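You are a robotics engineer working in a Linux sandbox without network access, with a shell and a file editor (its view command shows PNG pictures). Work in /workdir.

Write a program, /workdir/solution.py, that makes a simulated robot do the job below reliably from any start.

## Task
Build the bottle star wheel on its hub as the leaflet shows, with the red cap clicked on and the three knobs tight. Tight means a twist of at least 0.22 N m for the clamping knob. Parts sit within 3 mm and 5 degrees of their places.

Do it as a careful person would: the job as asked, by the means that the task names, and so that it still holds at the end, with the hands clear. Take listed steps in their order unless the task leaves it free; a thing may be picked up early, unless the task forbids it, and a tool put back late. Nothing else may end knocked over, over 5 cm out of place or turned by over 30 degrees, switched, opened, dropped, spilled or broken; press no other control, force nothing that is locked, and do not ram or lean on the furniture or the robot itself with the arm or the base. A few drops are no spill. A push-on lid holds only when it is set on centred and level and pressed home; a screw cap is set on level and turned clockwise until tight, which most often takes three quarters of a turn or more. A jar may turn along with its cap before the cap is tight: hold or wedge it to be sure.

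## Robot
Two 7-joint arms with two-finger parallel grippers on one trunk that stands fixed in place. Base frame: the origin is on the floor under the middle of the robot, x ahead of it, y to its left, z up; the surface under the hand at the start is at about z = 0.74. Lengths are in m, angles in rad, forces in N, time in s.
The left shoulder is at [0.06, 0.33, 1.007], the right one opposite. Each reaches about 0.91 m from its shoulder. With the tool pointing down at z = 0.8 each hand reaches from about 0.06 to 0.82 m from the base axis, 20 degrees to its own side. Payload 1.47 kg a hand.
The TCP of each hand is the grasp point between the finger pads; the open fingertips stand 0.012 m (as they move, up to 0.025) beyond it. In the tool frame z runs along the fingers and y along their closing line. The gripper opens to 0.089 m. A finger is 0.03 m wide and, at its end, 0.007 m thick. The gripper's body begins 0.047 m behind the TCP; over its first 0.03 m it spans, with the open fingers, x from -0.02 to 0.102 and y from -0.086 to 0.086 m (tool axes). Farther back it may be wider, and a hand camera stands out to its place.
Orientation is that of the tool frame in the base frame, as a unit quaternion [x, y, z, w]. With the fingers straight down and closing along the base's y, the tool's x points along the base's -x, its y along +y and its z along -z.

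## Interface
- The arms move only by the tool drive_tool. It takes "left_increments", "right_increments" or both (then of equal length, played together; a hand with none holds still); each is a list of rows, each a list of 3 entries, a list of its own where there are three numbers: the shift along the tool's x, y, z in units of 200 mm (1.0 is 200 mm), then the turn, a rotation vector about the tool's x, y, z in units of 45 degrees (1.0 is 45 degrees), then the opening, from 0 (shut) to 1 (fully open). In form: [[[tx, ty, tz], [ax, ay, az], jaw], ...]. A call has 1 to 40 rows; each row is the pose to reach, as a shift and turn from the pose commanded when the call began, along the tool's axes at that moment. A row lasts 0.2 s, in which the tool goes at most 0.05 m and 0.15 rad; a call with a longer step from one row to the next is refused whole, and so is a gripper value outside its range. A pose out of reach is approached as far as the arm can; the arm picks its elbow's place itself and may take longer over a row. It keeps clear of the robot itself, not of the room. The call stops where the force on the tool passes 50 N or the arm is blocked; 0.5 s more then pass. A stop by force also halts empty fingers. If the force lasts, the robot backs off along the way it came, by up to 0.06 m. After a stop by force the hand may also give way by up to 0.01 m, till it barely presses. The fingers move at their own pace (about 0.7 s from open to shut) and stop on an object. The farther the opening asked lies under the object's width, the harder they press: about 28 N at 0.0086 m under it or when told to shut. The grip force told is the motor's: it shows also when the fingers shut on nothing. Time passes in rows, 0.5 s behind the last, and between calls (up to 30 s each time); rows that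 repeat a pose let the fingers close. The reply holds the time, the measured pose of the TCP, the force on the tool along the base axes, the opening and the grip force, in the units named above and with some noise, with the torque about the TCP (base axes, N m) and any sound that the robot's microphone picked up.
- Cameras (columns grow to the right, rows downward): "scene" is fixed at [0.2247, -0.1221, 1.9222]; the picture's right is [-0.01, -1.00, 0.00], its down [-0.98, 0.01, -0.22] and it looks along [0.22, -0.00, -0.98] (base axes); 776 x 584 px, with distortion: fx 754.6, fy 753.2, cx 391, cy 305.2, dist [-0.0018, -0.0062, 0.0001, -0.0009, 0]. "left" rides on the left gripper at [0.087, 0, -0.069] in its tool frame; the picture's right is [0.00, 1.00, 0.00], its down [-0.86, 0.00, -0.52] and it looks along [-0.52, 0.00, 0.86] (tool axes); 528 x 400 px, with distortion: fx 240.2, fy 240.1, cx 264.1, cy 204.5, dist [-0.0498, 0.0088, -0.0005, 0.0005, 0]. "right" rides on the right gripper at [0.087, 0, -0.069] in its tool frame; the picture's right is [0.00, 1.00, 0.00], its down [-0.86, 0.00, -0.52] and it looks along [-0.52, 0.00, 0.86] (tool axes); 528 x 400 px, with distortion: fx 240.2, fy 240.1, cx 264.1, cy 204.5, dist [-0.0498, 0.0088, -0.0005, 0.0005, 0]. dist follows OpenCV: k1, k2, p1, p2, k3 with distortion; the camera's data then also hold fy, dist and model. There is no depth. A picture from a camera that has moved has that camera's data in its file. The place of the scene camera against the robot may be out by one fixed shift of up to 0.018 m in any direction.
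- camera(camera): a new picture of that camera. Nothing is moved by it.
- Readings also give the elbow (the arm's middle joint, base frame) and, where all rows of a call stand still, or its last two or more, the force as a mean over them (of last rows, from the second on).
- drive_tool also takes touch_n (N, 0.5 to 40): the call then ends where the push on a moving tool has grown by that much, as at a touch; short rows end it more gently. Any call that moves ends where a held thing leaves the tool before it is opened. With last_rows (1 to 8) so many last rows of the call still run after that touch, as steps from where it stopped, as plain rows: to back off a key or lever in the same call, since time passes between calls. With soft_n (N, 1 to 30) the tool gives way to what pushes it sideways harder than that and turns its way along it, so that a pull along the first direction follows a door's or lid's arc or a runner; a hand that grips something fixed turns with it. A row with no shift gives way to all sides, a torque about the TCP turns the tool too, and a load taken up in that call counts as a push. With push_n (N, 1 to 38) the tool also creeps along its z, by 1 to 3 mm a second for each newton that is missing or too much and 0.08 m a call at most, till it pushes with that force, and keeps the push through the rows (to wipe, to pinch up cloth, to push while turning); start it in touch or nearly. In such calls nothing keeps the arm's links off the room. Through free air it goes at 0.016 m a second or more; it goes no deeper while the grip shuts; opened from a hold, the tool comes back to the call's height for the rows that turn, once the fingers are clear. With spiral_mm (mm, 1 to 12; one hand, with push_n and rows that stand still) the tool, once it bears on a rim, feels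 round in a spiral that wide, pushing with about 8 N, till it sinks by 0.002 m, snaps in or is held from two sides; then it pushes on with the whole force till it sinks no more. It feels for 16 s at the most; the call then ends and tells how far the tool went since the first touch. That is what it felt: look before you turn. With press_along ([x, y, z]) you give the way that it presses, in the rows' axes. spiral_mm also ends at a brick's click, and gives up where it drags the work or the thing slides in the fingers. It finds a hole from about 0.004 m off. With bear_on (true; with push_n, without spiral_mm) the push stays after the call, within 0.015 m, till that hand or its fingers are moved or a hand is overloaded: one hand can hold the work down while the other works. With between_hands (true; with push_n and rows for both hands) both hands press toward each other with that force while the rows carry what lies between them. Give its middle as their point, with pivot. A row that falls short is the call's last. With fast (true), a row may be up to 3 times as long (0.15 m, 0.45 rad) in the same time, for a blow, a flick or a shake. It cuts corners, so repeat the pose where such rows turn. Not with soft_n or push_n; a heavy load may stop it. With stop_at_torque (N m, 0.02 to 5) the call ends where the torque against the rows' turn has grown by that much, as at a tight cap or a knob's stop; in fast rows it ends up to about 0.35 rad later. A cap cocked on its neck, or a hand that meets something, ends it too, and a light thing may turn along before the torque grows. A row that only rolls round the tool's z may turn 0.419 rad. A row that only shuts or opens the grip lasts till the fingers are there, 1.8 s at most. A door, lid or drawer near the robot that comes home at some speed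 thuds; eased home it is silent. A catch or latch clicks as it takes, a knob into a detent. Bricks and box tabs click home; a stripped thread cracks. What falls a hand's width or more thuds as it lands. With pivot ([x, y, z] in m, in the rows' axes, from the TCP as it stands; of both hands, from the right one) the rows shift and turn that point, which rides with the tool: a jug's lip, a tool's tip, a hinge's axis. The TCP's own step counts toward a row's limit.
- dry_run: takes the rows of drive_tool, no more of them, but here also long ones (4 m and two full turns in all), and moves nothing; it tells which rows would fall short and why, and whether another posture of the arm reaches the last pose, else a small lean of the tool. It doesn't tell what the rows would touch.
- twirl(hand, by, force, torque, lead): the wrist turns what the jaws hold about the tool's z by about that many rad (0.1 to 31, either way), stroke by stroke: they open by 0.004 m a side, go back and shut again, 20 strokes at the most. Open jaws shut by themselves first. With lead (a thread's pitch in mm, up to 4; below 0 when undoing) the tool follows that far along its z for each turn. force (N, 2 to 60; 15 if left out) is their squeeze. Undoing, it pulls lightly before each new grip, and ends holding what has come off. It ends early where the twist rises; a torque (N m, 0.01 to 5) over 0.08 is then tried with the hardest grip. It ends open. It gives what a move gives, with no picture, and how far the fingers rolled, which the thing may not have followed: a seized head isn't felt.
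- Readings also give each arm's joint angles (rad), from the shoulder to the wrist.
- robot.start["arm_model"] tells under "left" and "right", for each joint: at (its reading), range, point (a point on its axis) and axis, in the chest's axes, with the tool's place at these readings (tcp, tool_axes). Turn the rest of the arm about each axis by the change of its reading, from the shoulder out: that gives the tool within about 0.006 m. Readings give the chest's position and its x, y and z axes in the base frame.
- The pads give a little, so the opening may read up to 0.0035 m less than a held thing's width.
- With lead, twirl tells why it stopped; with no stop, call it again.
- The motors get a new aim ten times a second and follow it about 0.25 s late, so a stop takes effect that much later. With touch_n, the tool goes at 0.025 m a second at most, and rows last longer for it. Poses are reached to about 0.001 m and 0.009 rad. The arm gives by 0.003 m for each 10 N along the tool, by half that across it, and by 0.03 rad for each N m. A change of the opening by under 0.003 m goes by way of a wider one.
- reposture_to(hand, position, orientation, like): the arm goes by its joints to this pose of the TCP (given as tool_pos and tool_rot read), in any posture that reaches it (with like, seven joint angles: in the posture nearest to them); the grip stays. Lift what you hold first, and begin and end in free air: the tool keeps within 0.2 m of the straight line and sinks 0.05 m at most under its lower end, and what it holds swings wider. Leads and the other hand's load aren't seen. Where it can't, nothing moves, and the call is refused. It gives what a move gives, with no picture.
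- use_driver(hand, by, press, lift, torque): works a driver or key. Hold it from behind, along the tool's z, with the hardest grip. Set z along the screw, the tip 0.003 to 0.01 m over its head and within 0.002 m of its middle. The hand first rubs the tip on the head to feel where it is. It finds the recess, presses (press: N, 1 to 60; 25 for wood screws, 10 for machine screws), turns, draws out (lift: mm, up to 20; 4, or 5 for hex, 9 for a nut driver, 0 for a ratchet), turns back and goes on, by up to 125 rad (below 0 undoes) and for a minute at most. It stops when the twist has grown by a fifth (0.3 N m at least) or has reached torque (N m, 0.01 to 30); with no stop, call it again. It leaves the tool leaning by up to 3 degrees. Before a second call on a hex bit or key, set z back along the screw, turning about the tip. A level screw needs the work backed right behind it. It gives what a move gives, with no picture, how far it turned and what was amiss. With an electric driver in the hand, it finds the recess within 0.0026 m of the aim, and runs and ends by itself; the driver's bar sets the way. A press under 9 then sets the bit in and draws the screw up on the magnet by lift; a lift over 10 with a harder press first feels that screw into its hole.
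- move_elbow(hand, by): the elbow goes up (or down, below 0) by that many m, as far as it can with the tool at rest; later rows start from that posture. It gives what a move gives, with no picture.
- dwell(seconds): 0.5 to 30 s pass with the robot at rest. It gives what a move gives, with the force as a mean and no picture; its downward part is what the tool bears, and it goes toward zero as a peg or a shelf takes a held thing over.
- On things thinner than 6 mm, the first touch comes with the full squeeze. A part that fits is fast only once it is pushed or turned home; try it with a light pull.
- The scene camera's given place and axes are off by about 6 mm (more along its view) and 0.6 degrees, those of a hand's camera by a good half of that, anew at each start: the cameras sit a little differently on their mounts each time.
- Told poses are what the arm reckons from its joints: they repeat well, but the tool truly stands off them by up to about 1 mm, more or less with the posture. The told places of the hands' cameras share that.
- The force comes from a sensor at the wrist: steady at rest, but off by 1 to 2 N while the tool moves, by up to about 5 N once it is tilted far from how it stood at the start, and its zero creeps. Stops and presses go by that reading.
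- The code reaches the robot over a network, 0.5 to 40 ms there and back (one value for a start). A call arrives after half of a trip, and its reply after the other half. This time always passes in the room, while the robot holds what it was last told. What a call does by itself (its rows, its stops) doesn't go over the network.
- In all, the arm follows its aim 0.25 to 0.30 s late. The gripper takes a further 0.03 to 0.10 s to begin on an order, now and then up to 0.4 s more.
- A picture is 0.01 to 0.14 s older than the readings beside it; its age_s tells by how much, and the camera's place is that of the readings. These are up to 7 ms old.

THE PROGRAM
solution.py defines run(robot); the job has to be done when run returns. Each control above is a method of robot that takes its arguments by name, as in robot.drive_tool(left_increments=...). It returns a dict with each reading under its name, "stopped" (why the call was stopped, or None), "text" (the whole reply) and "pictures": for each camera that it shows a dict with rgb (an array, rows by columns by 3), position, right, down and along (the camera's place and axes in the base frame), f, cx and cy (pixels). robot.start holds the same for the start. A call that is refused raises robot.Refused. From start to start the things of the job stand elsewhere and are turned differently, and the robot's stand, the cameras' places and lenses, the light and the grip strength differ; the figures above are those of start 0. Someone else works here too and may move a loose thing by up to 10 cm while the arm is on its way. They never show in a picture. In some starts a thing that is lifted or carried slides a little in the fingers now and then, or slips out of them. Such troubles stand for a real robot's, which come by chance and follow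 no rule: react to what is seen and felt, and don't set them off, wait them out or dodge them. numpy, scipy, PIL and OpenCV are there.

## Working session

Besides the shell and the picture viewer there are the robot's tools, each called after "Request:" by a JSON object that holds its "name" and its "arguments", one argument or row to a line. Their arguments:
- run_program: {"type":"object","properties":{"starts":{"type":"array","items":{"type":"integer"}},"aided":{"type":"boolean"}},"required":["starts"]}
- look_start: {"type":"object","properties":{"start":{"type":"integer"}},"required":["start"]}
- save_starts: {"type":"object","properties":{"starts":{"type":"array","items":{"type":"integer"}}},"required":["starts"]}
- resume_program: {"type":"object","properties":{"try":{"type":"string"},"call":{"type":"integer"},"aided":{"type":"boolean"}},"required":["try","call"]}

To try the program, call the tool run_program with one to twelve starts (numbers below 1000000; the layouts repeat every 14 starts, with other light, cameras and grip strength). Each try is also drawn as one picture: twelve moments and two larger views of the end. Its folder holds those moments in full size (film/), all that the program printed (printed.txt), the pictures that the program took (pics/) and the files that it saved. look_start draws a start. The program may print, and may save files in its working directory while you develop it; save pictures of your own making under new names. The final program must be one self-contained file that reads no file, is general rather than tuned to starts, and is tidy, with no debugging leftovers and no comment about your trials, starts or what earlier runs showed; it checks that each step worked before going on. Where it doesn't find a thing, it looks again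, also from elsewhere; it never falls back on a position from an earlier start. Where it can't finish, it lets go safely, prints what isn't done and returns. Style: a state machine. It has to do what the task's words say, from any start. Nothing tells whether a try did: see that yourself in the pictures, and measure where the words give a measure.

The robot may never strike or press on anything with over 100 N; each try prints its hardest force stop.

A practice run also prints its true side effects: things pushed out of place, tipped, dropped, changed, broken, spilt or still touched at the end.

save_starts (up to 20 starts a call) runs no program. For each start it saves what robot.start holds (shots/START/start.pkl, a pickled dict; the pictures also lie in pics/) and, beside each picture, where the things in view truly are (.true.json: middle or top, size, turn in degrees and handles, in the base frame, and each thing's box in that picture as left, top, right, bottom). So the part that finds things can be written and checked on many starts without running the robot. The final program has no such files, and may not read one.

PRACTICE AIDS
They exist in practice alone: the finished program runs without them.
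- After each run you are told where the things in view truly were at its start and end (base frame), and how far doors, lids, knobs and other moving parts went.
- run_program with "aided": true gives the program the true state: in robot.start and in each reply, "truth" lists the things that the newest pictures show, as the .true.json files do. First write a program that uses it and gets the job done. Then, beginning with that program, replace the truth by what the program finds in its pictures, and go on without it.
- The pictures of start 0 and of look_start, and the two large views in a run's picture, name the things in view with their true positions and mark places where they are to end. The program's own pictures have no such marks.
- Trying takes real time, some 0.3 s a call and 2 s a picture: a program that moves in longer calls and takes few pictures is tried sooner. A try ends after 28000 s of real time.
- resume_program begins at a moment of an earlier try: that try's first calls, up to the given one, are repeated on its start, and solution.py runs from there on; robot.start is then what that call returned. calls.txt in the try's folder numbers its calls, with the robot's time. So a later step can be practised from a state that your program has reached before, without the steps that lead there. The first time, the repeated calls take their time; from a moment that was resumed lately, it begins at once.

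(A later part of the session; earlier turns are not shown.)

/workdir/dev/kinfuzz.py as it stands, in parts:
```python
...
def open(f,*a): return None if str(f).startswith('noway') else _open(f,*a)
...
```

Request:
{"name": "run_program", "arguments": {
  "starts": [109,147,168,169,170,171,172]
}}

```text
start 109: the program ran to its end; ended at 1535 s after 681 calls; force stops 0; side effects: none; picture: runs/046_start109/film.png
truly, at the start (base frame, m): star plate middle [0.483, 0.165, 0.764], turned -4.0 degrees; star plate middle [0.503, -0.281, 0.762], turned 102.0 degrees; pocket pad middle [0.338, 0.392, 0.775], turned 98.0 degrees; pocket pad middle [0.223, 0.206, 0.775], turned -175.0 degrees; pocket pad middle [0.432, 0.017, 0.775], turned -27.0 degrees; pocket pad middle [0.26, 0.414, 0.775], turned 177.0 degrees; pocket pad middle [0.34, 0.169, 0.775], turned -50.0 degrees; pocket pad middle [0.466, 0.375, 0.775], turned -10.0 degrees; spacer middle [0.26, 0.051, 0.763], turned 9.0 degrees; brass washer middle [0.28, -0.017, 0.759], turned -90.0 degrees; spacer middle [0.229, 0.28, 0.755], turned 133.0 degrees; brass washer middle [0.28, -0.07, 0.759], turned -90.0 degrees; spacer middle [0.239, -0.181, 0.755], turned -120.0 degrees; brass washer middle [0.28, -0.123, 0.759], turned -90.0 degrees; clamp disc middle [0.406, -0.558, 0.75], turned -98.0 degrees; clamping knob middle [0.336, 0.116, 0.76], turned 171.0 degrees
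truly, at the end (base frame, m): star plate middle [0.48, -0.1, 0.823], turned -30.0 degrees; star plate middle [0.48, -0.1, 0.781], turned 90.0 degrees; pocket pad middle [0.479, -0.17, 0.81], turned -91.0 degrees; pocket pad middle [0.419, -0.135, 0.81], turned -150.0 degrees; pocket pad middle [0.541, -0.065, 0.81], turned 30.0 degrees; pocket pad middle [0.541, -0.135, 0.81], turned -30.0 degrees; pocket pad middle [0.479, -0.03, 0.81], turned 90.0 degrees; pocket pad middle [0.419, -0.065, 0.81], turned 151.0 degrees; brass washer middle [0.459, -0.136, 0.836], turned -89.0 degrees; brass washer middle [0.459, -0.063, 0.836], turned -127.0 degrees; clamp disc middle [0.48, -0.1, 0.839], turned -90.0 degrees; clamping knob middle [0.522, -0.1, 0.858], turned -152.0 degrees; clamping knob middle [0.459, -0.136, 0.858], turned -157.0 degrees; shaft cap middle [0.48, -0.1, 0.858], turned -17.0 degrees; screw cap box middle [0.305, -1.095, 0.758], turned -3.0 degrees
The star wheel is built.

start 147: the program ran to its end; ended at 1755 s after 737 calls; force stops 0; side effects: none; picture: runs/046_start147/film.png
truly, at the start (base frame, m): star plate middle [0.575, 0.22, 0.764], turned -82.0 degrees; star plate middle [0.565, -0.415, 0.759], turned 67.0 degrees; pocket pad middle [0.537, 0.389, 0.775], turned -28.0 degrees; pocket pad middle [0.392, 0.13, 0.775], turned 118.0 degrees; pocket pad middle [0.285, 0.015, 0.775], turned 42.0 degrees; pocket pad middle [0.394, 0.186, 0.775], turned 146.0 degrees; pocket pad middle [0.375, 0.201, 0.755], turned -180.0 degrees; pocket pad middle [0.367, 0.455, 0.775], turned 115.0 degrees; spacer middle [0.287, 0.246, 0.755], turned -170.0 degrees; brass washer middle [0.33, 0.033, 0.759], turned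 -90.0 degrees; spacer middle [0.437, -0.029, 0.755], turned -56.0 degrees; brass washer middle [0.33, -0.02, 0.759], turned -90.0 degrees; spacer middle [0.471, 0.071, 0.755], turned 128.0 degrees; brass washer middle [0.33, -0.073, 0.759], turned -90.0 degrees; clamp disc middle [0.453, -0.408, 0.75], turned -68.0 degrees; clamping knob middle [0.667, -0.092, 0.756], turned -107.0 degrees
truly, at the end (base frame, m): star plate middle [0.53, -0.05, 0.781], turned -90.0 degrees; star plate middle [0.53, -0.05, 0.823], turned 90.0 degrees; pocket pad middle [0.47, -0.085, 0.81], turned -150.0 degrees; pocket pad middle [0.591, -0.015, 0.81], turned 30.0 degrees; pocket pad middle [0.53, 0.02, 0.81], turned 90.0 degrees; pocket pad middle [0.47, -0.015, 0.81], turned 150.0 degrees; pocket pad middle [0.591, -0.085, 0.81], turned -30.0 degrees; pocket pad middle [0.53, -0.12, 0.81], turned -90.0 degrees; brass washer middle [0.509, -0.086, 0.836], turned -63.0 degrees; brass washer middle [0.509, -0.014, 0.836], turned -120.0 degrees; brass washer middle [0.572, -0.05, 0.836], turned -63.0 degrees; clamp disc middle [0.53, -0.05, 0.839], turned -90.0 degrees; clamping knob middle [0.509, -0.086, 0.858], turned 22.0 degrees; clamping knob middle [0.572, -0.05, 0.858], turned -91.0 degrees; clamping knob middle [0.509, -0.014, 0.858], turned -93.0 degrees; shaft cap middle [0.53, -0.05, 0.858], turned -64.0 degrees
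Setback: the pad does not show in the fingers.
Setback: the washer is not where it was.
Setback: the washer is not where it was.
The star wheel is built.

start 168: the program ran to its end; ended at 2158 s after 1198 calls; force stops 0; side effects: none; picture: runs/046_start168/film.png
truly, at the start (base frame, m): star plate middle [0.575, 0.12, 0.764], turned -82.0 degrees; star plate middle [0.563, -0.515, 0.759], turned 3.0 degrees; pocket pad middle [0.294, 0.261, 0.775], turned 25.0 degrees; pocket pad middle [0.412, 0.122, 0.775], turned 61.0 degrees; pocket pad middle [0.662, -0.117, 0.775], turned -179.0 degrees; pocket pad middle [0.379, 0.335, 0.775], turned -129.0 degrees; pocket pad middle [0.534, 0.349, 0.775], turned 40.0 degrees; pocket pad middle [0.338, 0.136, 0.764], turned -10.0 degrees; spacer middle [0.412, -0.121, 0.755], turned 177.0 degrees; brass washer middle [0.33, -0.067, 0.759], turned -90.0 degrees; spacer middle [0.433, -0.279, 0.755], turned 146.0 degrees; brass washer middle [0.33, -0.12, 0.759], turned -90.0 degrees; spacer middle [0.42, -0.042, 0.755], turned -51.0 degrees; brass washer middle [0.33, -0.173, 0.759], turned -90.0 degrees; clamp disc middle [0.408, -0.548, 0.75], turned -76.0 degrees; clamping knob middle [0.638, -0.048, 0.76], turned -178.0 degrees
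truly, at the end (base frame, m): star plate middle [0.53, -0.15, 0.781], turned -90.0 degrees; star plate middle [0.563, -0.515, 0.759], turned 3.0 degrees; pocket pad middle [0.294, 0.261, 0.775], turned 25.0 degrees; pocket pad middle [0.412, 0.122, 0.775], turned 61.0 degrees; pocket pad middle [0.662, -0.117, 0.775], turned -179.0 degrees; pocket pad middle [0.379, 0.335, 0.775], turned -129.0 degrees; pocket pad middle [0.534, 0.349, 0.775], turned 40.0 degrees; pocket pad middle [0.338, 0.136, 0.764], turned -10.0 degrees; spacer middle [0.509, -0.186, 0.802], turned 159.0 degrees; brass washer middle [0.33, -0.067, 0.759], turned -90.0 degrees; spacer middle [0.572, -0.15, 0.802], turned 149.0 degrees; brass washer middle [0.33, -0.12, 0.759], turned -90.0 degrees; spacer middle [0.528, -0.105, 0.796], turned -153.0 degrees; brass washer middle [0.33, -0.173, 0.759], turned -90.0 degrees; clamp disc middle [0.408, -0.548, 0.75], turned -76.0 degrees; clamping knob middle [0.638, -0.048, 0.76], turned -178.0 degrees
Setback: the spacer slipped out of the fingers.
Setback: there is no way to fit a spacer.
Setback: there is no way to fit a spacer.
Setback: there is no way to fit a spacer.
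Setback: there is no way to fit a spacer.
Setback: there is no way to fit a spacer.
Setback: there is no way to fit a spacer.
Setback: there is no way to fit a spacer.
Setback: there is no way to fit a spacer.
Setback: there is no way to fit a spacer.
Setback: there is no way to fit a spacer.
Not fitted: 1 x star plate, 1 x clamp disc, 1 x red cap, 6 x pad, 1 x spacer, 3 x washer, 3 x knob

start 169: the program ran to its end; ended at 1592 s after 695 calls; force stops 0; side effects: none; picture: runs/046_start169/film.png
truly, at the start (base frame, m): star plate middle [0.575, 0.02, 0.764], turned -82.0 degrees; star plate middle [0.542, -0.529, 0.764], turned -46.0 degrees; pocket pad middle [0.498, 0.167, 0.775], turned -73.0 degrees; pocket pad middle [0.289, 0.141, 0.775], turned -51.0 degrees; pocket pad middle [0.506, 0.237, 0.775], turned 55.0 degrees; pocket pad middle [0.427, 0.24, 0.775], turned 1.0 degrees; pocket pad middle [0.382, 0.011, 0.75], turned 3.0 degrees; pocket pad middle [0.372, 0.329, 0.775], turned -5.0 degrees; spacer middle [0.419, -0.097, 0.755], turned 15.0 degrees; brass washer middle [0.33, -0.167, 0.759], turned -90.0 degrees; spacer middle [0.383, 0.091, 0.759], turned -2.0 degrees; brass washer middle [0.33, -0.22, 0.759], turned -90.0 degrees; spacer middle [0.544, -0.142, 0.755], turned 161.0 degrees; brass washer middle [0.33, -0.273, 0.759], turned -90.0 degrees; clamp disc middle [0.473, -0.637, 0.75], turned -120.0 degrees; clamping knob middle [0.408, -0.182, 0.76], turned -34.0 degrees
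truly, at the end (base frame, m): star plate middle [0.53, -0.25, 0.781], turned -90.0 degrees; star plate middle [0.53, -0.25, 0.823], turned -30.0 degrees; pocket pad middle [0.591, -0.214, 0.81], turned 30.0 degrees; pocket pad middle [0.531, -0.18, 0.81], turned 90.0 degrees; pocket pad middle [0.531, -0.32, 0.81], turned -89.0 degrees; pocket pad middle [0.47, -0.215, 0.81], turned 151.0 degrees; pocket pad middle [0.47, -0.284, 0.81], turned -151.0 degrees; pocket pad middle [0.591, -0.285, 0.81], turned -29.0 degrees; brass washer middle [0.509, -0.286, 0.836], turned -85.0 degrees; brass washer middle [0.509, -0.214, 0.836], turned -84.0 degrees; brass washer middle [0.572, -0.25, 0.836], turned -93.0 degrees; clamp disc middle [0.53, -0.25, 0.839], turned -90.0 degrees; clamping knob middle [0.572, -0.25, 0.858], turned -90.0 degrees; clamping knob middle [0.509, -0.214, 0.858], turned -152.0 degrees; clamping knob middle [0.509, -0.286, 0.858], turned 145.0 degrees; shaft cap middle [0.53, -0.25, 0.858], turned -161.0 degrees
Setback: the right arm did not arrive: stopped in row 12 (right hand): the held thing left the tool; the commanded pose is now the measured one.
The star wheel is built.

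start 170: the program ran to its end; ended at 1612 s after 679 calls; force stops 0; side effects: none; picture: runs/046_start170/film.png
truly, at the start (base frame, m): star plate middle [0.575, 0.22, 0.764], turned -82.0 degrees; star plate middle [0.577, -0.253, 0.762], turned 175.0 degrees; pocket pad middle [0.519, 0.428, 0.775], turned -29.0 degrees; pocket pad middle [0.394, 0.126, 0.775], turned -5.0 degrees; pocket pad middle [0.521, 0.042, 0.775], turned 18.0 degrees; pocket pad middle [0.465, 0.286, 0.751], turned 52.0 degrees; pocket pad middle [0.421, 0.457, 0.775], turned 107.0 degrees; pocket pad middle [0.415, 0.082, 0.775], turned -113.0 degrees; spacer middle [0.385, 0.203, 0.755], turned 87.0 degrees; brass washer middle [0.33, 0.033, 0.759], turned -90.0 degrees; spacer middle [0.295, 0.156, 0.755], turned -125.0 degrees; brass washer middle [0.33, -0.02, 0.759], turned -90.0 degrees; spacer middle [0.415, -0.265, 0.755], turned 146.0 degrees; brass washer middle [0.33, -0.073, 0.759], turned -90.0 degrees; clamp disc middle [0.517, -0.57, 0.75], turned -28.0 degrees; clamping knob middle [0.406, -0.05, 0.76], turned -68.0 degrees
truly, at the end (base frame, m): star plate middle [0.53, -0.05, 0.823], turned -90.0 degrees; star plate middle [0.53, -0.05, 0.781], turned -150.0 degrees; pocket pad middle [0.47, -0.085, 0.81], turned -150.0 degrees; pocket pad middle [0.47, -0.014, 0.81], turned 150.0 degrees; pocket pad middle [0.53, 0.02, 0.81], turned 90.0 degrees; pocket pad middle [0.591, -0.084, 0.81], turned -29.0 degrees; pocket pad middle [0.53, -0.12, 0.81], turned -90.0 degrees; pocket pad middle [0.591, -0.015, 0.81], turned 30.0 degrees; brass washer middle [0.509, -0.086, 0.836], turned -83.0 degrees; brass washer middle [0.509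, -0.014, 0.836], turned -68.0 degrees; brass washer middle [0.572, -0.05, 0.836], turned -92.0 degrees; clamp disc middle [0.53, -0.05, 0.839], turned -30.0 degrees; clamping knob middle [0.509, -0.086, 0.858], turned 25.0 degrees; clamping knob middle [0.572, -0.05, 0.858], turned 33.0 degrees; clamping knob middle [0.509, -0.013, 0.858], turned -154.0 degrees; shaft cap middle [0.53, -0.05, 0.858], turned 118.0 degrees
Setback: the knob is not where it was.
The star wheel is built.

start 171: the program ran to its end; ended at 1950 s after 921 calls; force stops 0; side effects: none; picture: runs/046_start171/film.png
truly, at the start (base frame, m): star plate middle [0.575, 0.12, 0.764], turned -82.0 degrees; star plate middle [0.503, -0.609, 0.75], turned 90.0 degrees; pocket pad middle [0.297, 0.277, 0.775], turned 116.0 degrees; pocket pad middle [0.378, 0.434, 0.775], turned -157.0 degrees; pocket pad middle [0.426, -0.071, 0.775], turned -72.0 degrees; pocket pad middle [0.598, 0.384, 0.775], turned -171.0 degrees; pocket pad middle [0.586, 0.281, 0.775], turned 94.0 degrees; pocket pad middle [0.435, -0.029, 0.775], turned 99.0 degrees; spacer middle [0.587, 0.325, 0.755], turned 10.0 degrees; brass washer middle [0.33, -0.067, 0.759], turned -90.0 degrees; spacer middle [0.484, -0.216, 0.765], turned 177.0 degrees; brass washer middle [0.33, -0.12, 0.759], turned -90.0 degrees; spacer middle [0.487, -0.038, 0.755], turned -102.0 degrees; brass washer middle [0.33, -0.173, 0.759], turned -90.0 degrees; clamp disc middle [0.402, -0.568, 0.75], turned -103.0 degrees; clamping knob middle [0.387, -0.377, 0.76], turned -103.0 degrees
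truly, at the end (base frame, m): star plate middle [0.53, -0.15, 0.781], turned -90.0 degrees; star plate middle [0.53, -0.15, 0.823], turned 150.0 degrees; pocket pad middle [0.469, -0.115, 0.81], turned 150.0 degrees; pocket pad middle [0.591, -0.184, 0.81], turned -30.0 degrees; pocket pad middle [0.53, -0.079, 0.81], turned 90.0 degrees; pocket pad middle [0.469, -0.185, 0.81], turned -150.0 degrees; pocket pad middle [0.53, -0.22, 0.81], turned -90.0 degrees; pocket pad middle [0.591, -0.115, 0.81], turned 30.0 degrees; brass washer middle [0.509, -0.186, 0.836], turned -98.0 degrees; spacer middle [0.509, -0.113, 0.802], turned -149.0 degrees; brass washer middle [0.509, -0.114, 0.836], turned -81.0 degrees; brass washer middle [0.572, -0.15, 0.836], turned -81.0 degrees; clamp disc middle [0.53, -0.15, 0.839], turned -90.0 degrees; clamping knob middle [0.509, -0.186, 0.858], turned -156.0 degrees; clamping knob middle [0.509, -0.114, 0.858], turned -153.0 degrees; clamping knob middle [0.572, -0.15, 0.858], turned 91.0 degrees
Setback: the star plate was held up or lost on its way.
Setback: the right arm did not arrive: stopped in row 1 (right hand): the held thing left the tool; the commanded pose is now the measured one.
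Setback: the left arm did not arrive: stopped in row 13 (left hand): the held thing left the tool; the commanded pose is now the measured one.
The star wheel is built.

start 172: the program ran to its end; ended at 1523 s after 667 calls; force stops 0; side effects: none; picture: runs/046_start172/film.png
truly, at the start (base frame, m): star plate middle [0.575, 0.12, 0.764], turned -82.0 degrees; star plate middle [0.554, -0.356, 0.762], turned 156.0 degrees; pocket pad middle [0.539, 0.294, 0.775], turned -9.0 degrees; pocket pad middle [0.276, 0.056, 0.775], turned -72.0 degrees; pocket pad middle [0.295, 0.195, 0.775], turned -23.0 degrees; pocket pad middle [0.473, 0.351, 0.775], turned 63.0 degrees; pocket pad middle [0.443, -0.033, 0.775], turned -78.0 degrees; pocket pad middle [0.391, -0.154, 0.775], turned -161.0 degrees; spacer middle [0.545, -0.034, 0.755], turned -157.0 degrees; brass washer middle [0.33, -0.067, 0.759], turned -90.0 degrees; spacer middle [0.351, 0.083, 0.763], turned -115.0 degrees; brass washer middle [0.33, -0.12, 0.759], turned -90.0 degrees; spacer middle [0.402, 0.074, 0.755], turned -63.0 degrees; brass washer middle [0.33, -0.173, 0.759], turned -90.0 degrees; clamp disc middle [0.378, -0.633, 0.75], turned -176.0 degrees; clamping knob middle [0.433, -0.09, 0.76], turned 153.0 degrees
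truly, at the end (base frame, m): star plate middle [0.53, -0.15, 0.823], turned -90.0 degrees; star plate middle [0.53, -0.15, 0.781], turned 150.0 degrees; pocket pad middle [0.53, -0.22, 0.81], turned -89.0 degrees; pocket pad middle [0.47, -0.115, 0.81], turned 151.0 degrees; pocket pad middle [0.47, -0.185, 0.81], turned -149.0 degrees; pocket pad middle [0.591, -0.185, 0.81], turned -30.0 degrees; pocket pad middle [0.53, -0.08, 0.81], turned 90.0 degrees; pocket pad middle [0.591, -0.115, 0.81], turned 31.0 degrees; brass washer middle [0.572, -0.15, 0.836], turned -85.0 degrees; brass washer middle [0.509, -0.186, 0.836], turned -101.0 degrees; brass washer middle [0.509, -0.114, 0.836], turned -59.0 degrees; clamp disc middle [0.53, -0.15, 0.839], turned -150.0 degrees; clamping knob middle [0.509, -0.186, 0.858], turned 147.0 degrees; clamping knob middle [0.509, -0.113, 0.858], turned -32.0 degrees; clamping knob middle [0.572, -0.15, 0.858], turned 84.0 degrees; shaft cap middle [0.53, -0.15, 0.858], turned 58.0 degrees
The star wheel is built.
```

```bash
cd /workdir; awk '$4!="drive_tool"{printf "%s:%s ", $1, substr($4,1,3)}' runs/046_start168/calls.txt | cut -d' ' -f118-175; python3 - <<'EOF'
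import glob,cv2,numpy as np
fs=sorted(glob.glob('runs/046_start168/pics/*.png'), key=lambda p:int(p.split('/')[-1].split('_')[0]))
cams=[int(l.split()[0]) for l in open('runs/046_start168/calls.txt') if 'camera' in l]
sel=[(c,f) for c,f in zip(cams,fs) if 262<=c<=310][:12]
ims=[]
for c,f in sel:
    im=cv2.resize(cv2.imread(f),(396,300),interpolation=cv2.INTER_AREA); cv2.putText(im,str(c),(4,20),0,0.7,(0,255,255),2); ims.append(im)
ims+= [0*ims[0]]*(12-len(ims))
cv2.imwrite('view/a.png',np.vstack([np.hstack(ims[i:i+3]) for i in range(0,12,3)]))
EOF
```

```text
265:cam 267:cam 269:cam 270:mov 272:cam 274:cam 275:mov 277:cam 278:mov 280:cam 282:cam 283:mov 285:cam 286:mov 288:mov 290:cam 291:mov 293:cam 295:cam 297:cam 299:cam 301:cam 303:cam 305:cam 306:mov 308:cam 310:cam 311:mov 313:cam 314:mov 316:cam 318:cam 319:mov 321:cam 322:mov 324:cam 325:mov 327:cam 329:cam 330:mov 332:cam 333:mov 335:rep 337:cam 339:cam 340:mov 342:cam 344:cam 346:cam 348:cam 350:cam 352:cam 354:cam 356:cam 358:cam 360:rep 363:cam 365:cam
```

View /workdir/view/a.png

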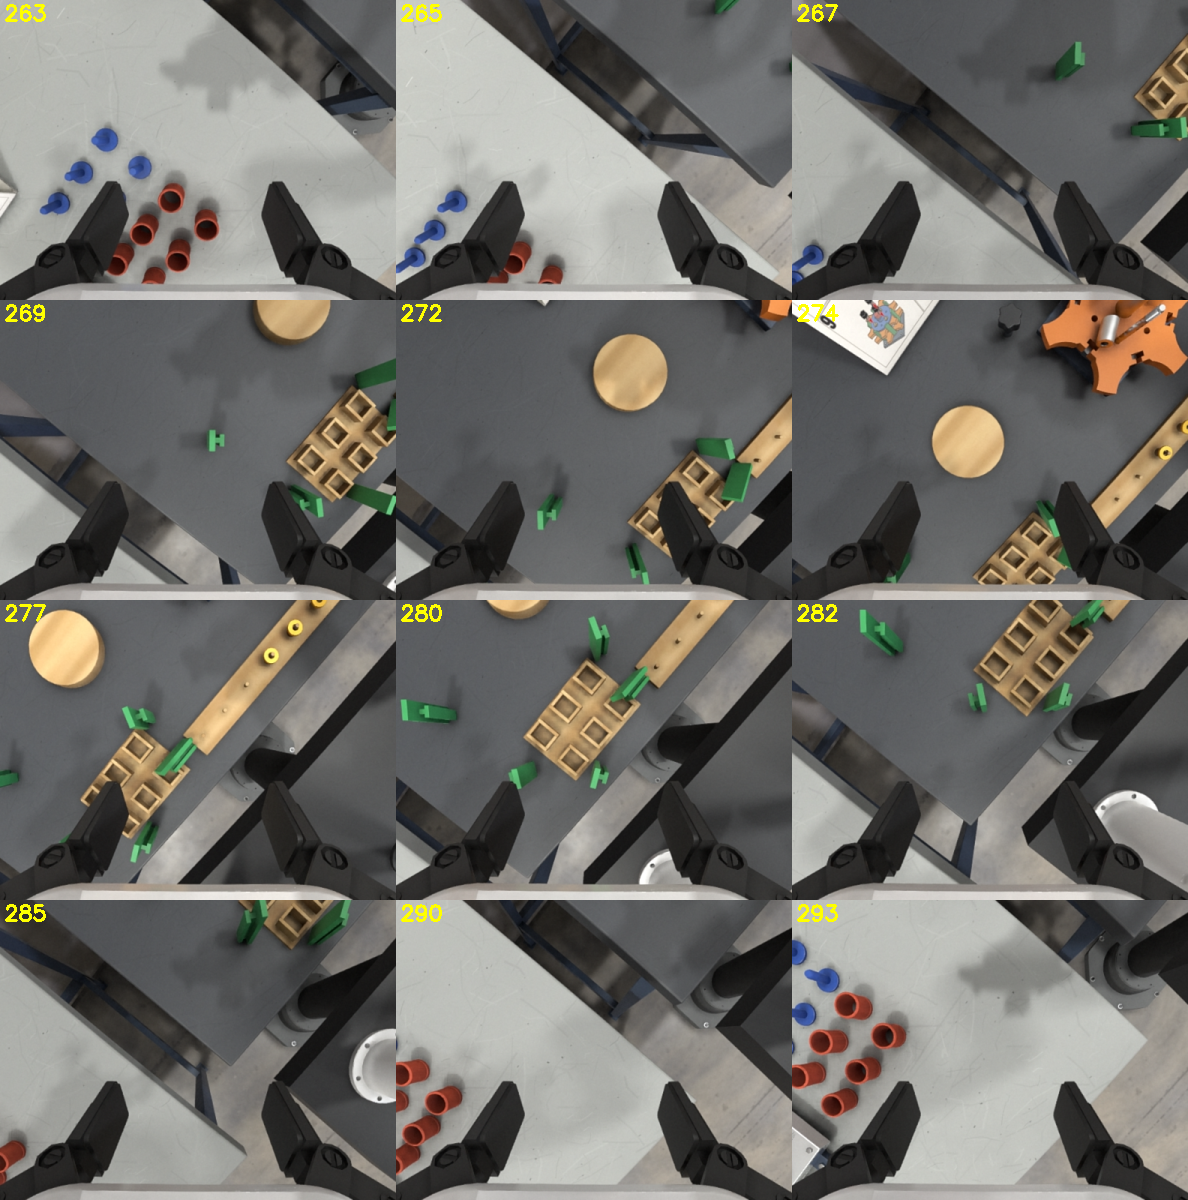

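```bash
cd /workdir && cat dev/src/40_plan.py
```

```text
# ---------------------------------------------------------------- room for the hand

MARGINS = (1, 2, 3, 5, 8)     # mm that the hand keeps off things when it grips or lets go
TRAVEL_MARGIN = 25            # mm that it keeps off them on its way
TRAVEL_FLOOR = 0.085          # its height over the table on its way, clear of a standing pad
JAW_GAP = 0.005               # between each open finger and the part


@lru_cache(maxsize=None)
def gripper_points(millimetres):
    """Points all over the hand at this opening, close together on the fingers."""
    points = []
    for box in gripper_boxes(millimetres * MM):
        spacing = 4 * MM if box[2] > -0.02 else 8 * MM if box[2] > -0.1 else 16 * MM
        steps = [np.linspace(-1, 1, int(2 * half / spacing) + 2) for half in box[3:]]
        grid = np.stack(np.meshgrid(*steps), -1).reshape(-1, 3)
        points.append(box[:3] + grid[np.abs(grid).max(1) == 1] * box[3:])
    return np.vstack(points)


def hand_points(*openings):
    return np.vstack([gripper_points(round(opening / MM)) for opening in openings])


class Room:
    """The heights that the hand has to stay above, grown sideways by several margins."""

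    def __init__(self, things, wall):
        heights = relief(things) / MM
        heights = np.where(heights > 0, np.minimum(heights + 1.5, 255), 0).astype(np.uint8)
        heights |= cv2.resize(np.uint8(wall) * 255, heights.shape[::-1], interpolation=cv2.INTER_NEAREST)
        self.grown = {margin: cv2.dilate(heights, round_brush(margin)) for margin in (0, *MARGINS)}
        self.grown[TRAVEL_MARGIN] = cv2.dilate(heights, np.ones((2 * TRAVEL_MARGIN,) * 2))

    def lack(self, points, margin):
        """How far the points have to rise to be clear; below zero if they are."""
        return (TABLE_Z + MM * self.grown[margin][cells(points, MM)] - points[..., 2]).max(-1)

    def clearance(self, points):
        """The widest margin that the points keep, 0 if they would touch something."""
        points = points[points[:, 2] < TABLE_Z + 0.26]
        return next((margin for margin in MARGINS[::-1] if self.lack(points, margin) <= 0), 0)

    def height(self, pose, points, floor):
        """The height of the tool at which these points of it travel safely."""
        points = apply(pose, points[::3])
        return pose[2, 3] + max(self.lack(points, TRAVEL_MARGIN), TABLE_Z + floor - points[:, 2].min()) + 0.02

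    def reaches(self, arm, pose, points, floor=TRAVEL_FLOOR):
        """Whether the arm reaches the pose, and with some to spare the height over it at which it travels."""
        rise = max(0, self.height(pose, points, floor) - pose[2, 3])
        return all(arm.posture(shifted(pose, UP * height)) is not None for height in (rise + 0.01, 0))

    def route(self, arm, start, joints, goal, points, floor, pace=1.0, spare=SPARE):
        """A way up, across and down to the goal that the arm can follow, and its joints there."""
        step, turn = 0.04 * pace, 0.13 * pace
        for detour, spins in product((False, True), (0, 1, -1)):
            stops = [start] + line(start, goal, 0.1 if detour else step, 0.5 if detour else turn, spins)
            stops = [start, *(arm.eased(stop, floor > 0) for stop in stops), goal] if detour else stops
            across = [start] + [pose for pair in zip(stops, stops[1:]) for pose in line(*pair, 1.01 * step, 1.01 * turn)]
            heights = np.array([max(pose[2, 3], self.height(pose, points, floor)) for pose in across])
            apart = np.abs(np.arange(len(across)) - np.arange(len(across))[:, None])
            heights = (heights - 0.018 * np.maximum(apart - 1, 0)).max(1)
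            across = [shifted(pose, UP * (height - pose[2, 3])) for pose, height in zip(across, heights)]
            path = (line(start, across[0], 0.025, turn) + across[:1]) * bool(heights[0] > start[2, 3] + 0.005)
            path += across[1:] + line(across[-1], goal, 0.025, turn) * bool(heights[-1] > goal[2, 3])
            trail = arm.follow(joints, path, spare)
            if trail:
                return path, trail[-1]
        return None, None


# ---------------------------------------------------------------- grips

class Pinch:
    """Two opposite places where a shape can be squeezed, in mm and degrees.

    The fingers close across width along one of the azimuths (any, if None), on a patch
    of this breadth round the centre between two heights.  In a grip for fitting the
    part, the fingertips cross its axis at the height tip; in each of the stances the
    tool slants by so much from that axis, and stands so far aside of it.
    """

    def __init__(self, width, heights, tip=None, azimuths=None, centre=(0, 0), breadth=0, stances=((0, 0),)):
        self.width, self.tip, self.azimuths, self.stances = width * MM, tip, azimuths, stances
        self.centre = np.r_[centre, 0] * MM
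        self.patch = np.array(list(product(np.linspace(-breadth / 2, breadth / 2, 3), np.arange(*heights, 1.0)))) * MM

    def frames(self, pose):
        """Frames on the part whose y is a closing line, for the part at this pose."""
        level = np.degrees(np.arctan2(pose[2, 1], pose[2, 0])) + 90 if abs(pose[2, 2]) < 0.99 else -np.degrees(heading(pose))
        return [upright(self.centre, (azimuth - 90) * DEG) for azimuth in self.azimuths or level + np.arange(0, 360, 15)]

    def rests(self, leans):
        """The leans of those frames at which the part has one of these leans."""
        return leans


class EndPinch(Pinch):
    """The two ends of a round part that lies; from this pinch it can only be laid down again."""

    def frames(self, pose):
        top = upright(UP * self.width / 2, np.arctan2(pose[2, 1], pose[2, 0])) @ about("y", np.pi / 2)
        return [top @ about("z", turn) for turn in (np.pi / 2, -np.pi / 2)]

    def rests(self, leans):
        return [0] if 90 in leans else []


PINCHES = {SPACER: [Pinch(20, (1, 30), 18), EndPinch(30, (-9, 10), breadth=10)],
           PAD: [Pinch(7.5, (55, 70), 57.5, (0, 180), (6.05, 0), 24), Pinch(25.4, (3, 70), 57.5, (90, 270), (6.05, 0), 7),
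                 Pinch(20.3, (3, 54), None, (0, 180), (-0.35, 0), 15), Pinch(15.8, (3, 54), None, (90, 270), (-7.55, 0), 5)],
           DISC: [Pinch(39.5, (7, 20), 11)],
           CAP: [Pinch(29.6, (1, 16), 5)],
           WASHER: [Pinch(21.6, (0, 3), -2.5), Pinch(21.6, (0, 3), 3, stances=((0, 0), (0, 10), (0, -10), (20, 12), (-20, -12)))],
           KNOB: [Pinch(30, (28, 41), 31, range(30, 360, 60)), Pinch(33, (28, 41)), Pinch(15.6, (1, 27))]}
RIGHTINGS = [(0,), (90, -90), (180,)]     # leans at which a part may be set down, the best first
TOPPLING = [(50, -50)]                    # a washer is let go aslant, and falls flat


class Plan:
    """A move of a thing by an arm; hold is the tool's pose on the thing, seat is where it is fitted."""

    def __init__(self, arm, thing, hold, width, goal, seat=None, droop=0.0, way=()):
        self.arm, self.thing, self.hold, self.width = arm, thing, hold, width
        self.goal, self.seat, self.droop, self.way = goal, seat, droop, list(way)
        self.lookout = []     # the tool's way from beside the thing to just over it

    @property
    def opening(self):
        return self.width + 2 * JAW_GAP

    def points(self):
        """The hand and its load, along the tool's axes."""
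        return np.vstack([hand_points(self.width), apply(inverse(self.hold), self.thing.shape.skin)])


def way_out(tool):
    """The direction nearest to straight up in which open fingers keep their gap from a part."""
    return unit(UP - tool[2, 1] * tool[:3, 1])


def slides_off(shape, pose, hold, width):
    """Whether the fingers squeeze nothing but the pinch, and open ones pass the part on their way out."""
    shut, parted = (apply(hold, hand_points(opening)[::2]) for opening in (width + 2 * MM, width + 2 * JAW_GAP))
    rising = parted + np.arange(0, 2 * shape.reach, 5 * MM)[:, None, None] * (way_out(pose @ hold) @ pose[:3, :3])
    near = [points[np.linalg.norm(points - shape.middle, axis=-1) < shape.reach + 2 * MM] for points in (shut, rising)]
    return shape.distance(near[0]).min(initial=1) > -0.6 * MM and shape.distance(near[1]).min(initial=1) > 1.2 * MM


def fitting_grips(thing):
    """Grips from which the thing can be fitted: rank, hold, width."""
    ways = [(pinch, *stance) for pinch in PINCHES[thing.shape] if pinch.tip is not None for stance in pinch.stances]
    for rank, (pinch, slant, aside) in enumerate(ways):
        tool = frame(UP * pinch.tip * MM) @ about("y", np.pi + slant * DEG) @ frame((aside * MM, 0, -fingertip(pinch.width)))
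        for base in pinch.frames(thing.pose):
            yield rank, base @ tool, pinch.width


def turning_grips(thing, room, leans):
    """Grips from which the thing can be set down at one of these leans: score, hold, width, axes."""
    shape, offsets = thing.shape, np.array(list(product(np.arange(-40, 41, 2), np.arange(-70, 71, 2)))) * MM
    for pinch in PINCHES[shape]:
        gaps = pinch.width / 2 + np.array([MM, JAW_GAP + MM, JAW_GAP + 0.007])
        tips = np.array(list(product(np.linspace(-0.016, 0.016, 5), [*gaps, *-gaps], (0, -0.006, -0.013, -0.025))))
        for slant, rest in product(np.arange(-180, 180, 15), pinch.rests(leans)):
            tool = about("y", np.pi + slant * DEG)
            if not -47 < wrapped(slant + rest, 360) < 62:
                continue
            patch = pinch.patch @ tool[np.ix_((0, 2), (0, 2))] - offsets[:, None]
            covered = (np.abs(patch[..., 0]) < 0.014) & (patch[..., 1] < -0.5 * MM) & (patch[..., 1] > -0.03)
            usable = covered.sum(1) >= min(14, len(pinch.patch) - 3)
            patch, covered, places = patch[usable], covered[usable], np.insert(offsets[usable], 1, 0, 1)
            middle = (patch * covered[..., None]).sum(1) / covered.sum(1)[:, None]
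            scores = np.minimum(covered.sum(1) / 3, 16) - 150 * np.linalg.norm(middle + (0, 0.01), axis=1)
            for base in pinch.frames(thing.pose):
                source, axes = thing.pose @ base @ tool, (about("y", rest * DEG) @ inverse(base))[:3, :3]
                tilts = np.array([np.degrees(np.arctan2(source[2, 0], -source[2, 2])), wrapped(slant + rest, 360)])
                if abs(source[2, 1]) > 0.5 or not -47 < tilts[0] < 62:
                    continue
                fingers, landed = tips + places[:, None], shape.resting(axes, np.zeros(2), 0) @ base @ tool
                drops = np.maximum(2 * MM - apply(landed, fingers)[..., 2].min(1), 0)     # only a part that is to lie may drop
                free = (room.lack(apply(source, fingers), 3) < -1.5 * MM) & (drops <= 8 * MM * bool(rest))
                free[free] = shape.distance(apply(base @ tool, fingers[free])).min(1, initial=1) > 0.3 * MM
                if free.any():
                    ranks = np.where(free, scores - drops / MM, -np.inf)
                    hold = base @ tool @ frame(places[ranks.argmax()] - UP * fingertip(pinch.width))
                    yield ranks.max() - 0.002 * np.sum((tilts - 5) ** 2), hold, pinch.width, axes


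# ---------------------------------------------------------------- handling a star plate

# A plate is held by the tip of one arm, where it would swivel if it were carried level.
# So it is tipped up as it is lifted, laid on the far stud, and levelled on that.
PLATE_WIDTH = 0.028
HINGE = frame((0.103, 0, 0.006))
STUD_TOP = 0.112
STUD_CIRCLE = 0.042


def drooped(angle):
    return HINGE @ about("y", -angle) @ inverse(HINGE)


def tipping(room, pose, hold, droop):
    """The tool's way from the grip until the plate hangs clear, even if it swivels."""
    path, rise = [], 0.0
    for angle in np.arange(3, 67, 3) * DEG:
        skin = apply(pose @ drooped(angle), PLATE.skin)
        rise = max(rise, room.lack(skin, 0) + 2 * MM, apply(pose, PLATE.skin)[:, 2].min() - skin[:, 2].min())
        path.append(shifted(pose @ drooped(min(angle, droop)) @ hold, UP * rise))
    return path


def levelling(level, hold, droop, swivel, prop=STUD_CIRCLE):
    """The tool's way while the plate, hanging at droop + swivel, is levelled on a prop so far past its middle."""
    path = []
    for share in np.linspace(1, 0, int((droop + swivel) / (3 * DEG)) + 2):
        angle = share * (droop + swivel)
        length = HINGE[0, 3] + prop + 0.025 * np.sin(angle) + np.interp(angle, (60 * DEG, 85 * DEG), (0, 0.018))
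        hinge = (-prop, 0, 0) + apply(about("y", -angle), (min(length, HINGE[0, 3] + PLATE.radius + 2 * MM), 0, HINGE[2, 3]))
        path.append(level @ frame(hinge - HINGE[:3, 3]) @ drooped(share * droop) @ hold)
    return path


def hanging_points(hold, droop):
    plates = [apply(inverse(hold) @ drooped(angle * DEG - droop), PLATE.skin) for angle in (droop / DEG, 45, 66, 85)]
    return np.vstack([hand_points(PLATE_WIDTH), *plates])


# ---------------------------------------------------------------- choosing the next move

class Seat:
    """Where a part belongs; it meets its guide entry mm higher, and is let go drop mm higher."""

    def __init__(self, shape, pose, entry, drop):
        self.shape, self.pose, self.entry, self.drop = shape, pose, entry * MM, drop * MM

    def turns(self):
        return np.arange(self.shape.fold or 24) * 2 * np.pi / (self.shape.fold or 24)

    def bears(self, thing, higher=2 * MM):
        """Whether the thing stands upright over this seat, at most so much higher than it belongs."""
        shift = thing.pose[:3, 3] - self.pose[:3, 3]
        return (thing.shape is self.shape and np.linalg.norm(shift[:2]) < 2.5 * MM
                and -3 * MM < shift[2] < higher and lean(thing.pose) < 4 * DEG)


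class Planner:
    """Plans on what is known of the table; after setbacks chance has a say, so that other ways get tried."""

    def __init__(self, arms, things, wall, top, setbacks):
        self.things, self.wall, self.top, self.setbacks = things, wall, top, setbacks
        self.arms = arms[::-1] if setbacks % 3 == 2 else arms
        self.hub = next(thing for thing in things if thing.shape is HUB)
        self.random = np.random.default_rng(setbacks)
        self.rooms = {}

    def chance(self):
        return self.random.normal(0, 0.5 * np.clip(self.setbacks - 1, 0, 4))

    def room(self, without=None):
        if without not in self.rooms:
            self.rooms[without] = Room([thing for thing in self.things if thing is not without], self.wall)
        return self.rooms[without]

    def covered(self, thing):
        others = [other for other in self.things if other.loose and other is not thing
                  and np.linalg.norm(other.middle - thing.middle) < other.shape.reach + thing.shape.reach]
        top = thing.middle + 0.85 * (thing.skin - thing.middle)
        return bool(others) and (TABLE_Z + relief(others)[cells(top, MM)] - top[:, 2]).max() > 8 * MM

    def next_move(self, seats):
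        """The fitting of a part if one can be fitted, else a move that makes way for that."""
        shape, arm = seats[0].shape, self.arms[0]
        away = {thing: np.linalg.norm((thing.middle - self.hub.middle)[:2]) for thing in self.things if thing.loose}
        loose = sorted(away, key=lambda thing: away[thing] + 0.2 * self.chance())
        parts = [thing for thing in loose if thing.shape is shape]
        small = [thing for thing in loose if thing.shape is not PLATE]

        def crowding(things):
            return (other for other in small if other not in things and other.moves < 2 and any(
                other.shape.distance(apply(inverse(other.pose), thing.skin)).min() < 0.06 for thing in things))

        if shape is PLATE:
            under = [thing for thing in small if away[thing] < 0.135 + 0.025 * (lean(thing.pose) > 30 * DEG)
                     + 0.06 * all(other.posture(tool_down(thing.middle + 0.2 * UP, np.pi / 2 * other.side)) is None for other in self.arms)]
            plans = chain(map(self.setting_down, chain(under, crowding(under))),
                          (self.laying(thing, seats[0]) for thing in parts), map(self.setting_down, crowding(parts)))
        else:
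            parts.sort(key=lambda thing: arm.posture(tool_down(thing.middle, np.pi / 2 * arm.side)) is None)
            plans = chain((self.fitting(thing, seats) for thing in parts), map(self.setting_down, chain(parts, crowding(parts))))
        for plan in filter(None, plans):
            return plan
        raise Trouble(f"there is no way to fit a {shape.name}")

    def lookout(self, arm, grip, opening):
        """A way from beside a grip to just over it, so that the camera sees the part from two places."""
        room, points = self.room(), hand_points(opening + 0.03)
        over, ways = shifted(grip @ frame((0, 0, -0.025)), UP * 0.02), []
        for aside in ((0, 0.07), (0, -0.07), (0, 0.04), (0, -0.04), (0.05, 0), (-0.05, 0)):
            steps = [over] + line(over, over @ frame((*aside, 0)), 0.012, 1)
            rises = np.maximum.accumulate([max(0, room.lack(apply(step, points), 8) + 0.012) for step in steps])
            beside, above, near = (shifted(steps[k], UP * rises[j]) for k, j in ((-1, -1), (0, -1), (0, 0)))
            cost = beside[2, 3] + 0.2 * np.linalg.norm(beside[:3, 3] - arm.shoulder) - 1.5 * np.linalg.norm(aside)
            ways.append((cost, [beside] + line(beside, above, 0.025, 0.1) + line(above, near, 0.02, 0.1)))
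        for _, way in sorted(ways, key=lambda entry: entry[0]):
            if room.reaches(arm, way[0], points) and arm.follow(arm.posture(way[0]), way + line(way[-1], grip, 0.02, 0.1)):
                return way
        return []

    def workable(self, plan):
        """Whether the arm can look at the part first, and can rise with it at both ends of the move."""
        room, grip = self.room(plan.thing), plan.thing.pose @ plan.hold
        if plan.way or all(room.reaches(plan.arm, pose, plan.points()) for pose in (grip, plan.goal @ plan.hold)):
            plan.lookout = self.lookout(plan.arm, grip, plan.opening)
        return bool(plan.lookout)

    def fitting(self, thing, seats):
        if lean(thing.pose) > 30 * DEG or self.covered(thing):
            return None
        room, options = self.room(thing), []
        seats = [seat for seat in seats if seat.bears(thing, seat.entry)] or seats
        for rank, hold, width in fitting_grips(thing):
            points = hand_points(width, width + 2 * JAW_GAP)
            source = room.clearance(apply(thing.pose @ hold, points))
            if source < 2 or not slides_off(thing.shape, thing.pose, hold, width):
                continue
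            for number, seat in enumerate(seats):
                for turn in seat.turns()[::1 if thing.shape.fold else 2 + 2 * (rank > 0)]:
                    goal = seat.pose @ upright(UP * seat.drop, turn)
                    target = room.clearance(apply(goal @ hold, points))
                    swing = abs(wrapped(heading(goal @ hold) - heading(thing.pose @ hold)))
                    score = min(source, 5) + min(target, 5) + (source + target) / 8 - 0.4 * swing
                    score -= 2 * min(rank, 1 + rank / 4) + 0.5 * number + 4 * abs((thing.pose @ hold)[2, 1]) + self.chance()
                    if target >= 1:
                        options.append((score, hold, width, goal, seat))
        options.sort(key=lambda option: -option[0])
        for arm in self.arms:
            reaches = lru_cache(None)(lambda key: arm.posture(np.frombuffer(key).reshape(4, 4)) is not None)
            for _, hold, width, goal, seat in options:
                plan = Plan(arm, thing, hold, width, goal, seat)
                if all(reaches(np.round(pose @ hold, 4).tobytes()) for pose in (thing.pose, goal)) and self.workable(plan):
                    return plan
        return None

    def free_spots(self, thing):
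        """Clear places on the table within reach of the arm that is nearest the hub, the handiest first."""
        grid = centres(Finder.CELL)
        free = self.top & (self.room(thing).grown[2][cells(grid, MM)] == 0)
        space = cv2.distanceTransform(np.uint8(free), cv2.DIST_L2, 5)[::6, ::6].ravel() * Finder.CELL
        spots = grid[::6, ::6].reshape(-1, 2)
        away, moved = (np.linalg.norm(spots - other.middle[:2], axis=1) for other in (self.hub, thing))
        shoulder = min((arm.shoulder for arm in self.arms), key=lambda point: np.linalg.norm(point - self.hub.middle))
        good = ((space > thing.shape.radius + 0.016) & (away > 0.15 + thing.shape.reach) & (spots[:, 0] < self.hub.middle[0] + 0.15)
                & (np.linalg.norm(spots - shoulder[:2], axis=1) < 0.65) & (moved >= 0.06 * (lean(thing.pose) < 12 * DEG)))
        cost = away + 0.5 * moved - 8 * np.minimum(space, 0.05)
        return spots[good][np.argsort(cost[good])]

    def landing(self, arm, thing, hold, width, axes):
        """A pose on a free spot at which the arm can set the thing down and grip it anew, or None."""
        room, holds = self.room(thing), [(hold, width)]
        landed = Thing(thing.shape, thing.shape.resting(axes, AREA.mean(0), TABLE_Z))
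        if axes[2, 2] < 0.1:
            grips = sorted(turning_grips(landed, Room([], self.wall & False), RIGHTINGS[int(axes[2, 2] < -0.9)]),
                           key=lambda grip: -grip[0])
            holds += islice(((grip[1], grip[2]) for grip in grips if slides_off(thing.shape, landed.pose, *grip[1:3])), 1)
            if len(holds) == 1:
                return None
        points = np.vstack([apply(grip, hand_points(size, size + 2 * JAW_GAP)) for grip, size in holds] + [thing.shape.skin])
        facing = heading(thing.pose @ hold) - heading(landed.pose @ hold)
        floor = TABLE_Z + max(0, TABLE_Z - apply(landed.pose, points)[:, 2].min())
        for spot in self.free_spots(thing)[:360:3]:
            for turn in (0, 30, -30, 60, -60, 90, -90, 120, -120, 150, -150, 180):
                goal = thing.shape.resting(about("z", facing + turn * DEG)[:3, :3] @ axes, spot, floor)
                if room.lack(apply(shifted(goal, UP * 1.5 * MM), points), 8) <= 0 and all(
                        room.reaches(arm, goal @ grip, apply(inverse(grip), points)) for grip, _ in holds):
                    return goal
        return None

    def setting_down(self, thing):
        """A move to a free spot that leaves the thing upright, or at least no worse than it is."""
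        if self.covered(thing) or thing.moves > 5:
            return None
        room = self.room(thing)
        for leans in TOPPLING if thing.shape is WASHER else RIGHTINGS[:1 + round(lean(thing.pose) / (90 * DEG))]:
            grips = sorted(turning_grips(thing, room, leans), key=lambda grip: 3 * self.chance() - grip[0])
            within = lru_cache(None)(lambda k: [arm for arm in self.arms if arm.posture(thing.pose @ grips[k][1]) is not None])
            usable = ((arm, *grip[1:]) for least in (3, 2) for k, grip in enumerate(grips)
                      if within(k) and self.graspable(thing, *grip[1:], least) for arm in within(k))
            for arm, hold, width, axes in islice(usable, 60):
                plan = Plan(arm, thing, hold, width, thing.pose)
                if self.workable(plan):
                    plan.goal = self.landing(arm, thing, hold, width, axes)
                    if plan.goal is not None:
                        return plan
        return None

    def graspable(self, thing, hold, width, axes, margin):
        """Whether the fingers get round the thing with this margin, and off it once it has these axes."""
        grip = thing.pose @ hold
        points = apply(grip, hand_points(width, width + 2 * JAW_GAP))
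        return (all(self.room(thing).lack(points + way_out(grip) * rise, margin) <= 0 for rise in (0, 0.012, 0.024, 0.036))
                and slides_off(thing.shape, thing.pose, hold, width) and slides_off(thing.shape, frame(axes=axes), hold, width))

    def laying(self, thing, seat):
        """The fitting of a plate, tipped as far as an arm can manage."""
        room, points = self.room(thing), hand_points(PLATE_WIDTH, PLATE_WIDTH + 2 * JAW_GAP)
        droops = np.roll(np.radians((55, 45, 30, 15, 0)), -(self.setbacks // 4))
        for droop, flip, steepest, arm in product(droops, (0, np.pi), np.radians((80, 60)), self.arms):
            options = []
            for tip, side, deep in product(np.radians(range(0, 360, 60)), np.radians((60, 180, 300)), (-0.001, 0.002, 0.007)):
                hold = frame((0.111, 0, fingertip(PLATE_WIDTH) - deep)) @ about("y", np.pi) @ about("z", flip)
                source, goal = thing.pose @ about("z", tip), seat.pose @ about("z", side)
                drop = max(seat.drop, room.lack(apply(goal @ hold, points), 2))
                clear = room.clearance(apply(source @ hold, points))
                if (clear >= 2 or deep < 0 and room.lack(apply(source @ hold, points), 2) < 2 * MM) and drop < 0.01:
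                    cost = abs(wrapped(heading(goal) - heading(source))) - 0.3 * clear
                    cost += 300 * abs(deep - (0.002 if droop > 40 * DEG else 0.007)) + self.chance()
                    options.append((cost, source, shifted(goal, UP * drop), hold))
            for _, source, goal, hold in sorted(options, key=lambda option: option[0]):
                way = self.plate_way(arm, room, source, goal, hold, droop, steepest)
                if way:
                    thing.pose, plan = source, Plan(arm, thing, hold, PLATE_WIDTH, goal, seat, droop, way)
                    if self.workable(plan):
                        return plan
        return None

    def plate_way(self, arm, room, source, goal, hold, droop, steepest):
        """The tool's whole way with a plate, if the arm can keep to it even with the plate hanging so steeply."""
        level = shifted(goal, UP * (self.hub.pose[2, 3] + STUD_TOP - goal[2, 3]))
        up, down = tipping(room, source, hold, droop), levelling(level, hold, droop, 60 * DEG - droop)
        joints, hanging = arm.posture(source @ hold), hanging_points(hold, droop)
        ends = (up[-1], down[0], levelling(level, hold, droop, steepest - droop)[0])
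        if joints is None or arm.posture(goal @ hold) is None or not all(room.reaches(arm, pose, hanging, 0) for pose in ends):
            return None
        if room.clearance(np.vstack([apply(shifted(pose, UP * 3 * MM), hand_points(PLATE_WIDTH)) for pose in up[::3] + down[::3]])) < 1:
            return None
        trail, down = arm.follow(joints, up), down + line(down[-1], goal @ hold, 0.02, 0.1)
        across, joints = room.route(arm, up[-1], trail[-1], down[0], hanging, 0) if trail else (None, None)
        return up + across + down if across and arm.follow(joints, down) else None


def leaflet(hub):
    """The seats of each step of the leaflet, for a hub at this pose."""
    def on_studs(shape, height, drop):
        return [Seat(shape, hub @ frame(np.r_[stud, height] * MM), STUD_TOP / MM - height, drop) for stud in STUDS]

    def on_post(shape, height, entry, drop):
        return [Seat(shape, hub @ frame(UP * height * MM), entry - height, drop)]

    slots = [Seat(PAD, hub @ about("z", angle * DEG) @ frame((0.0699, 0, 0.035)), 54, 0.5) for angle in range(30, 360, 60)]
    return [on_post(PLATE, 35, 112, 1), on_studs(SPACER, 47, 0.5), on_post(PLATE, 77, 112, 1), slots,
            on_post(DISC, 89, 112, 0.5), on_post(CAP, 110, 120, 0), on_studs(WASHER, 95, 4.5), on_studs(KNOB, 97.6, 0)]
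```

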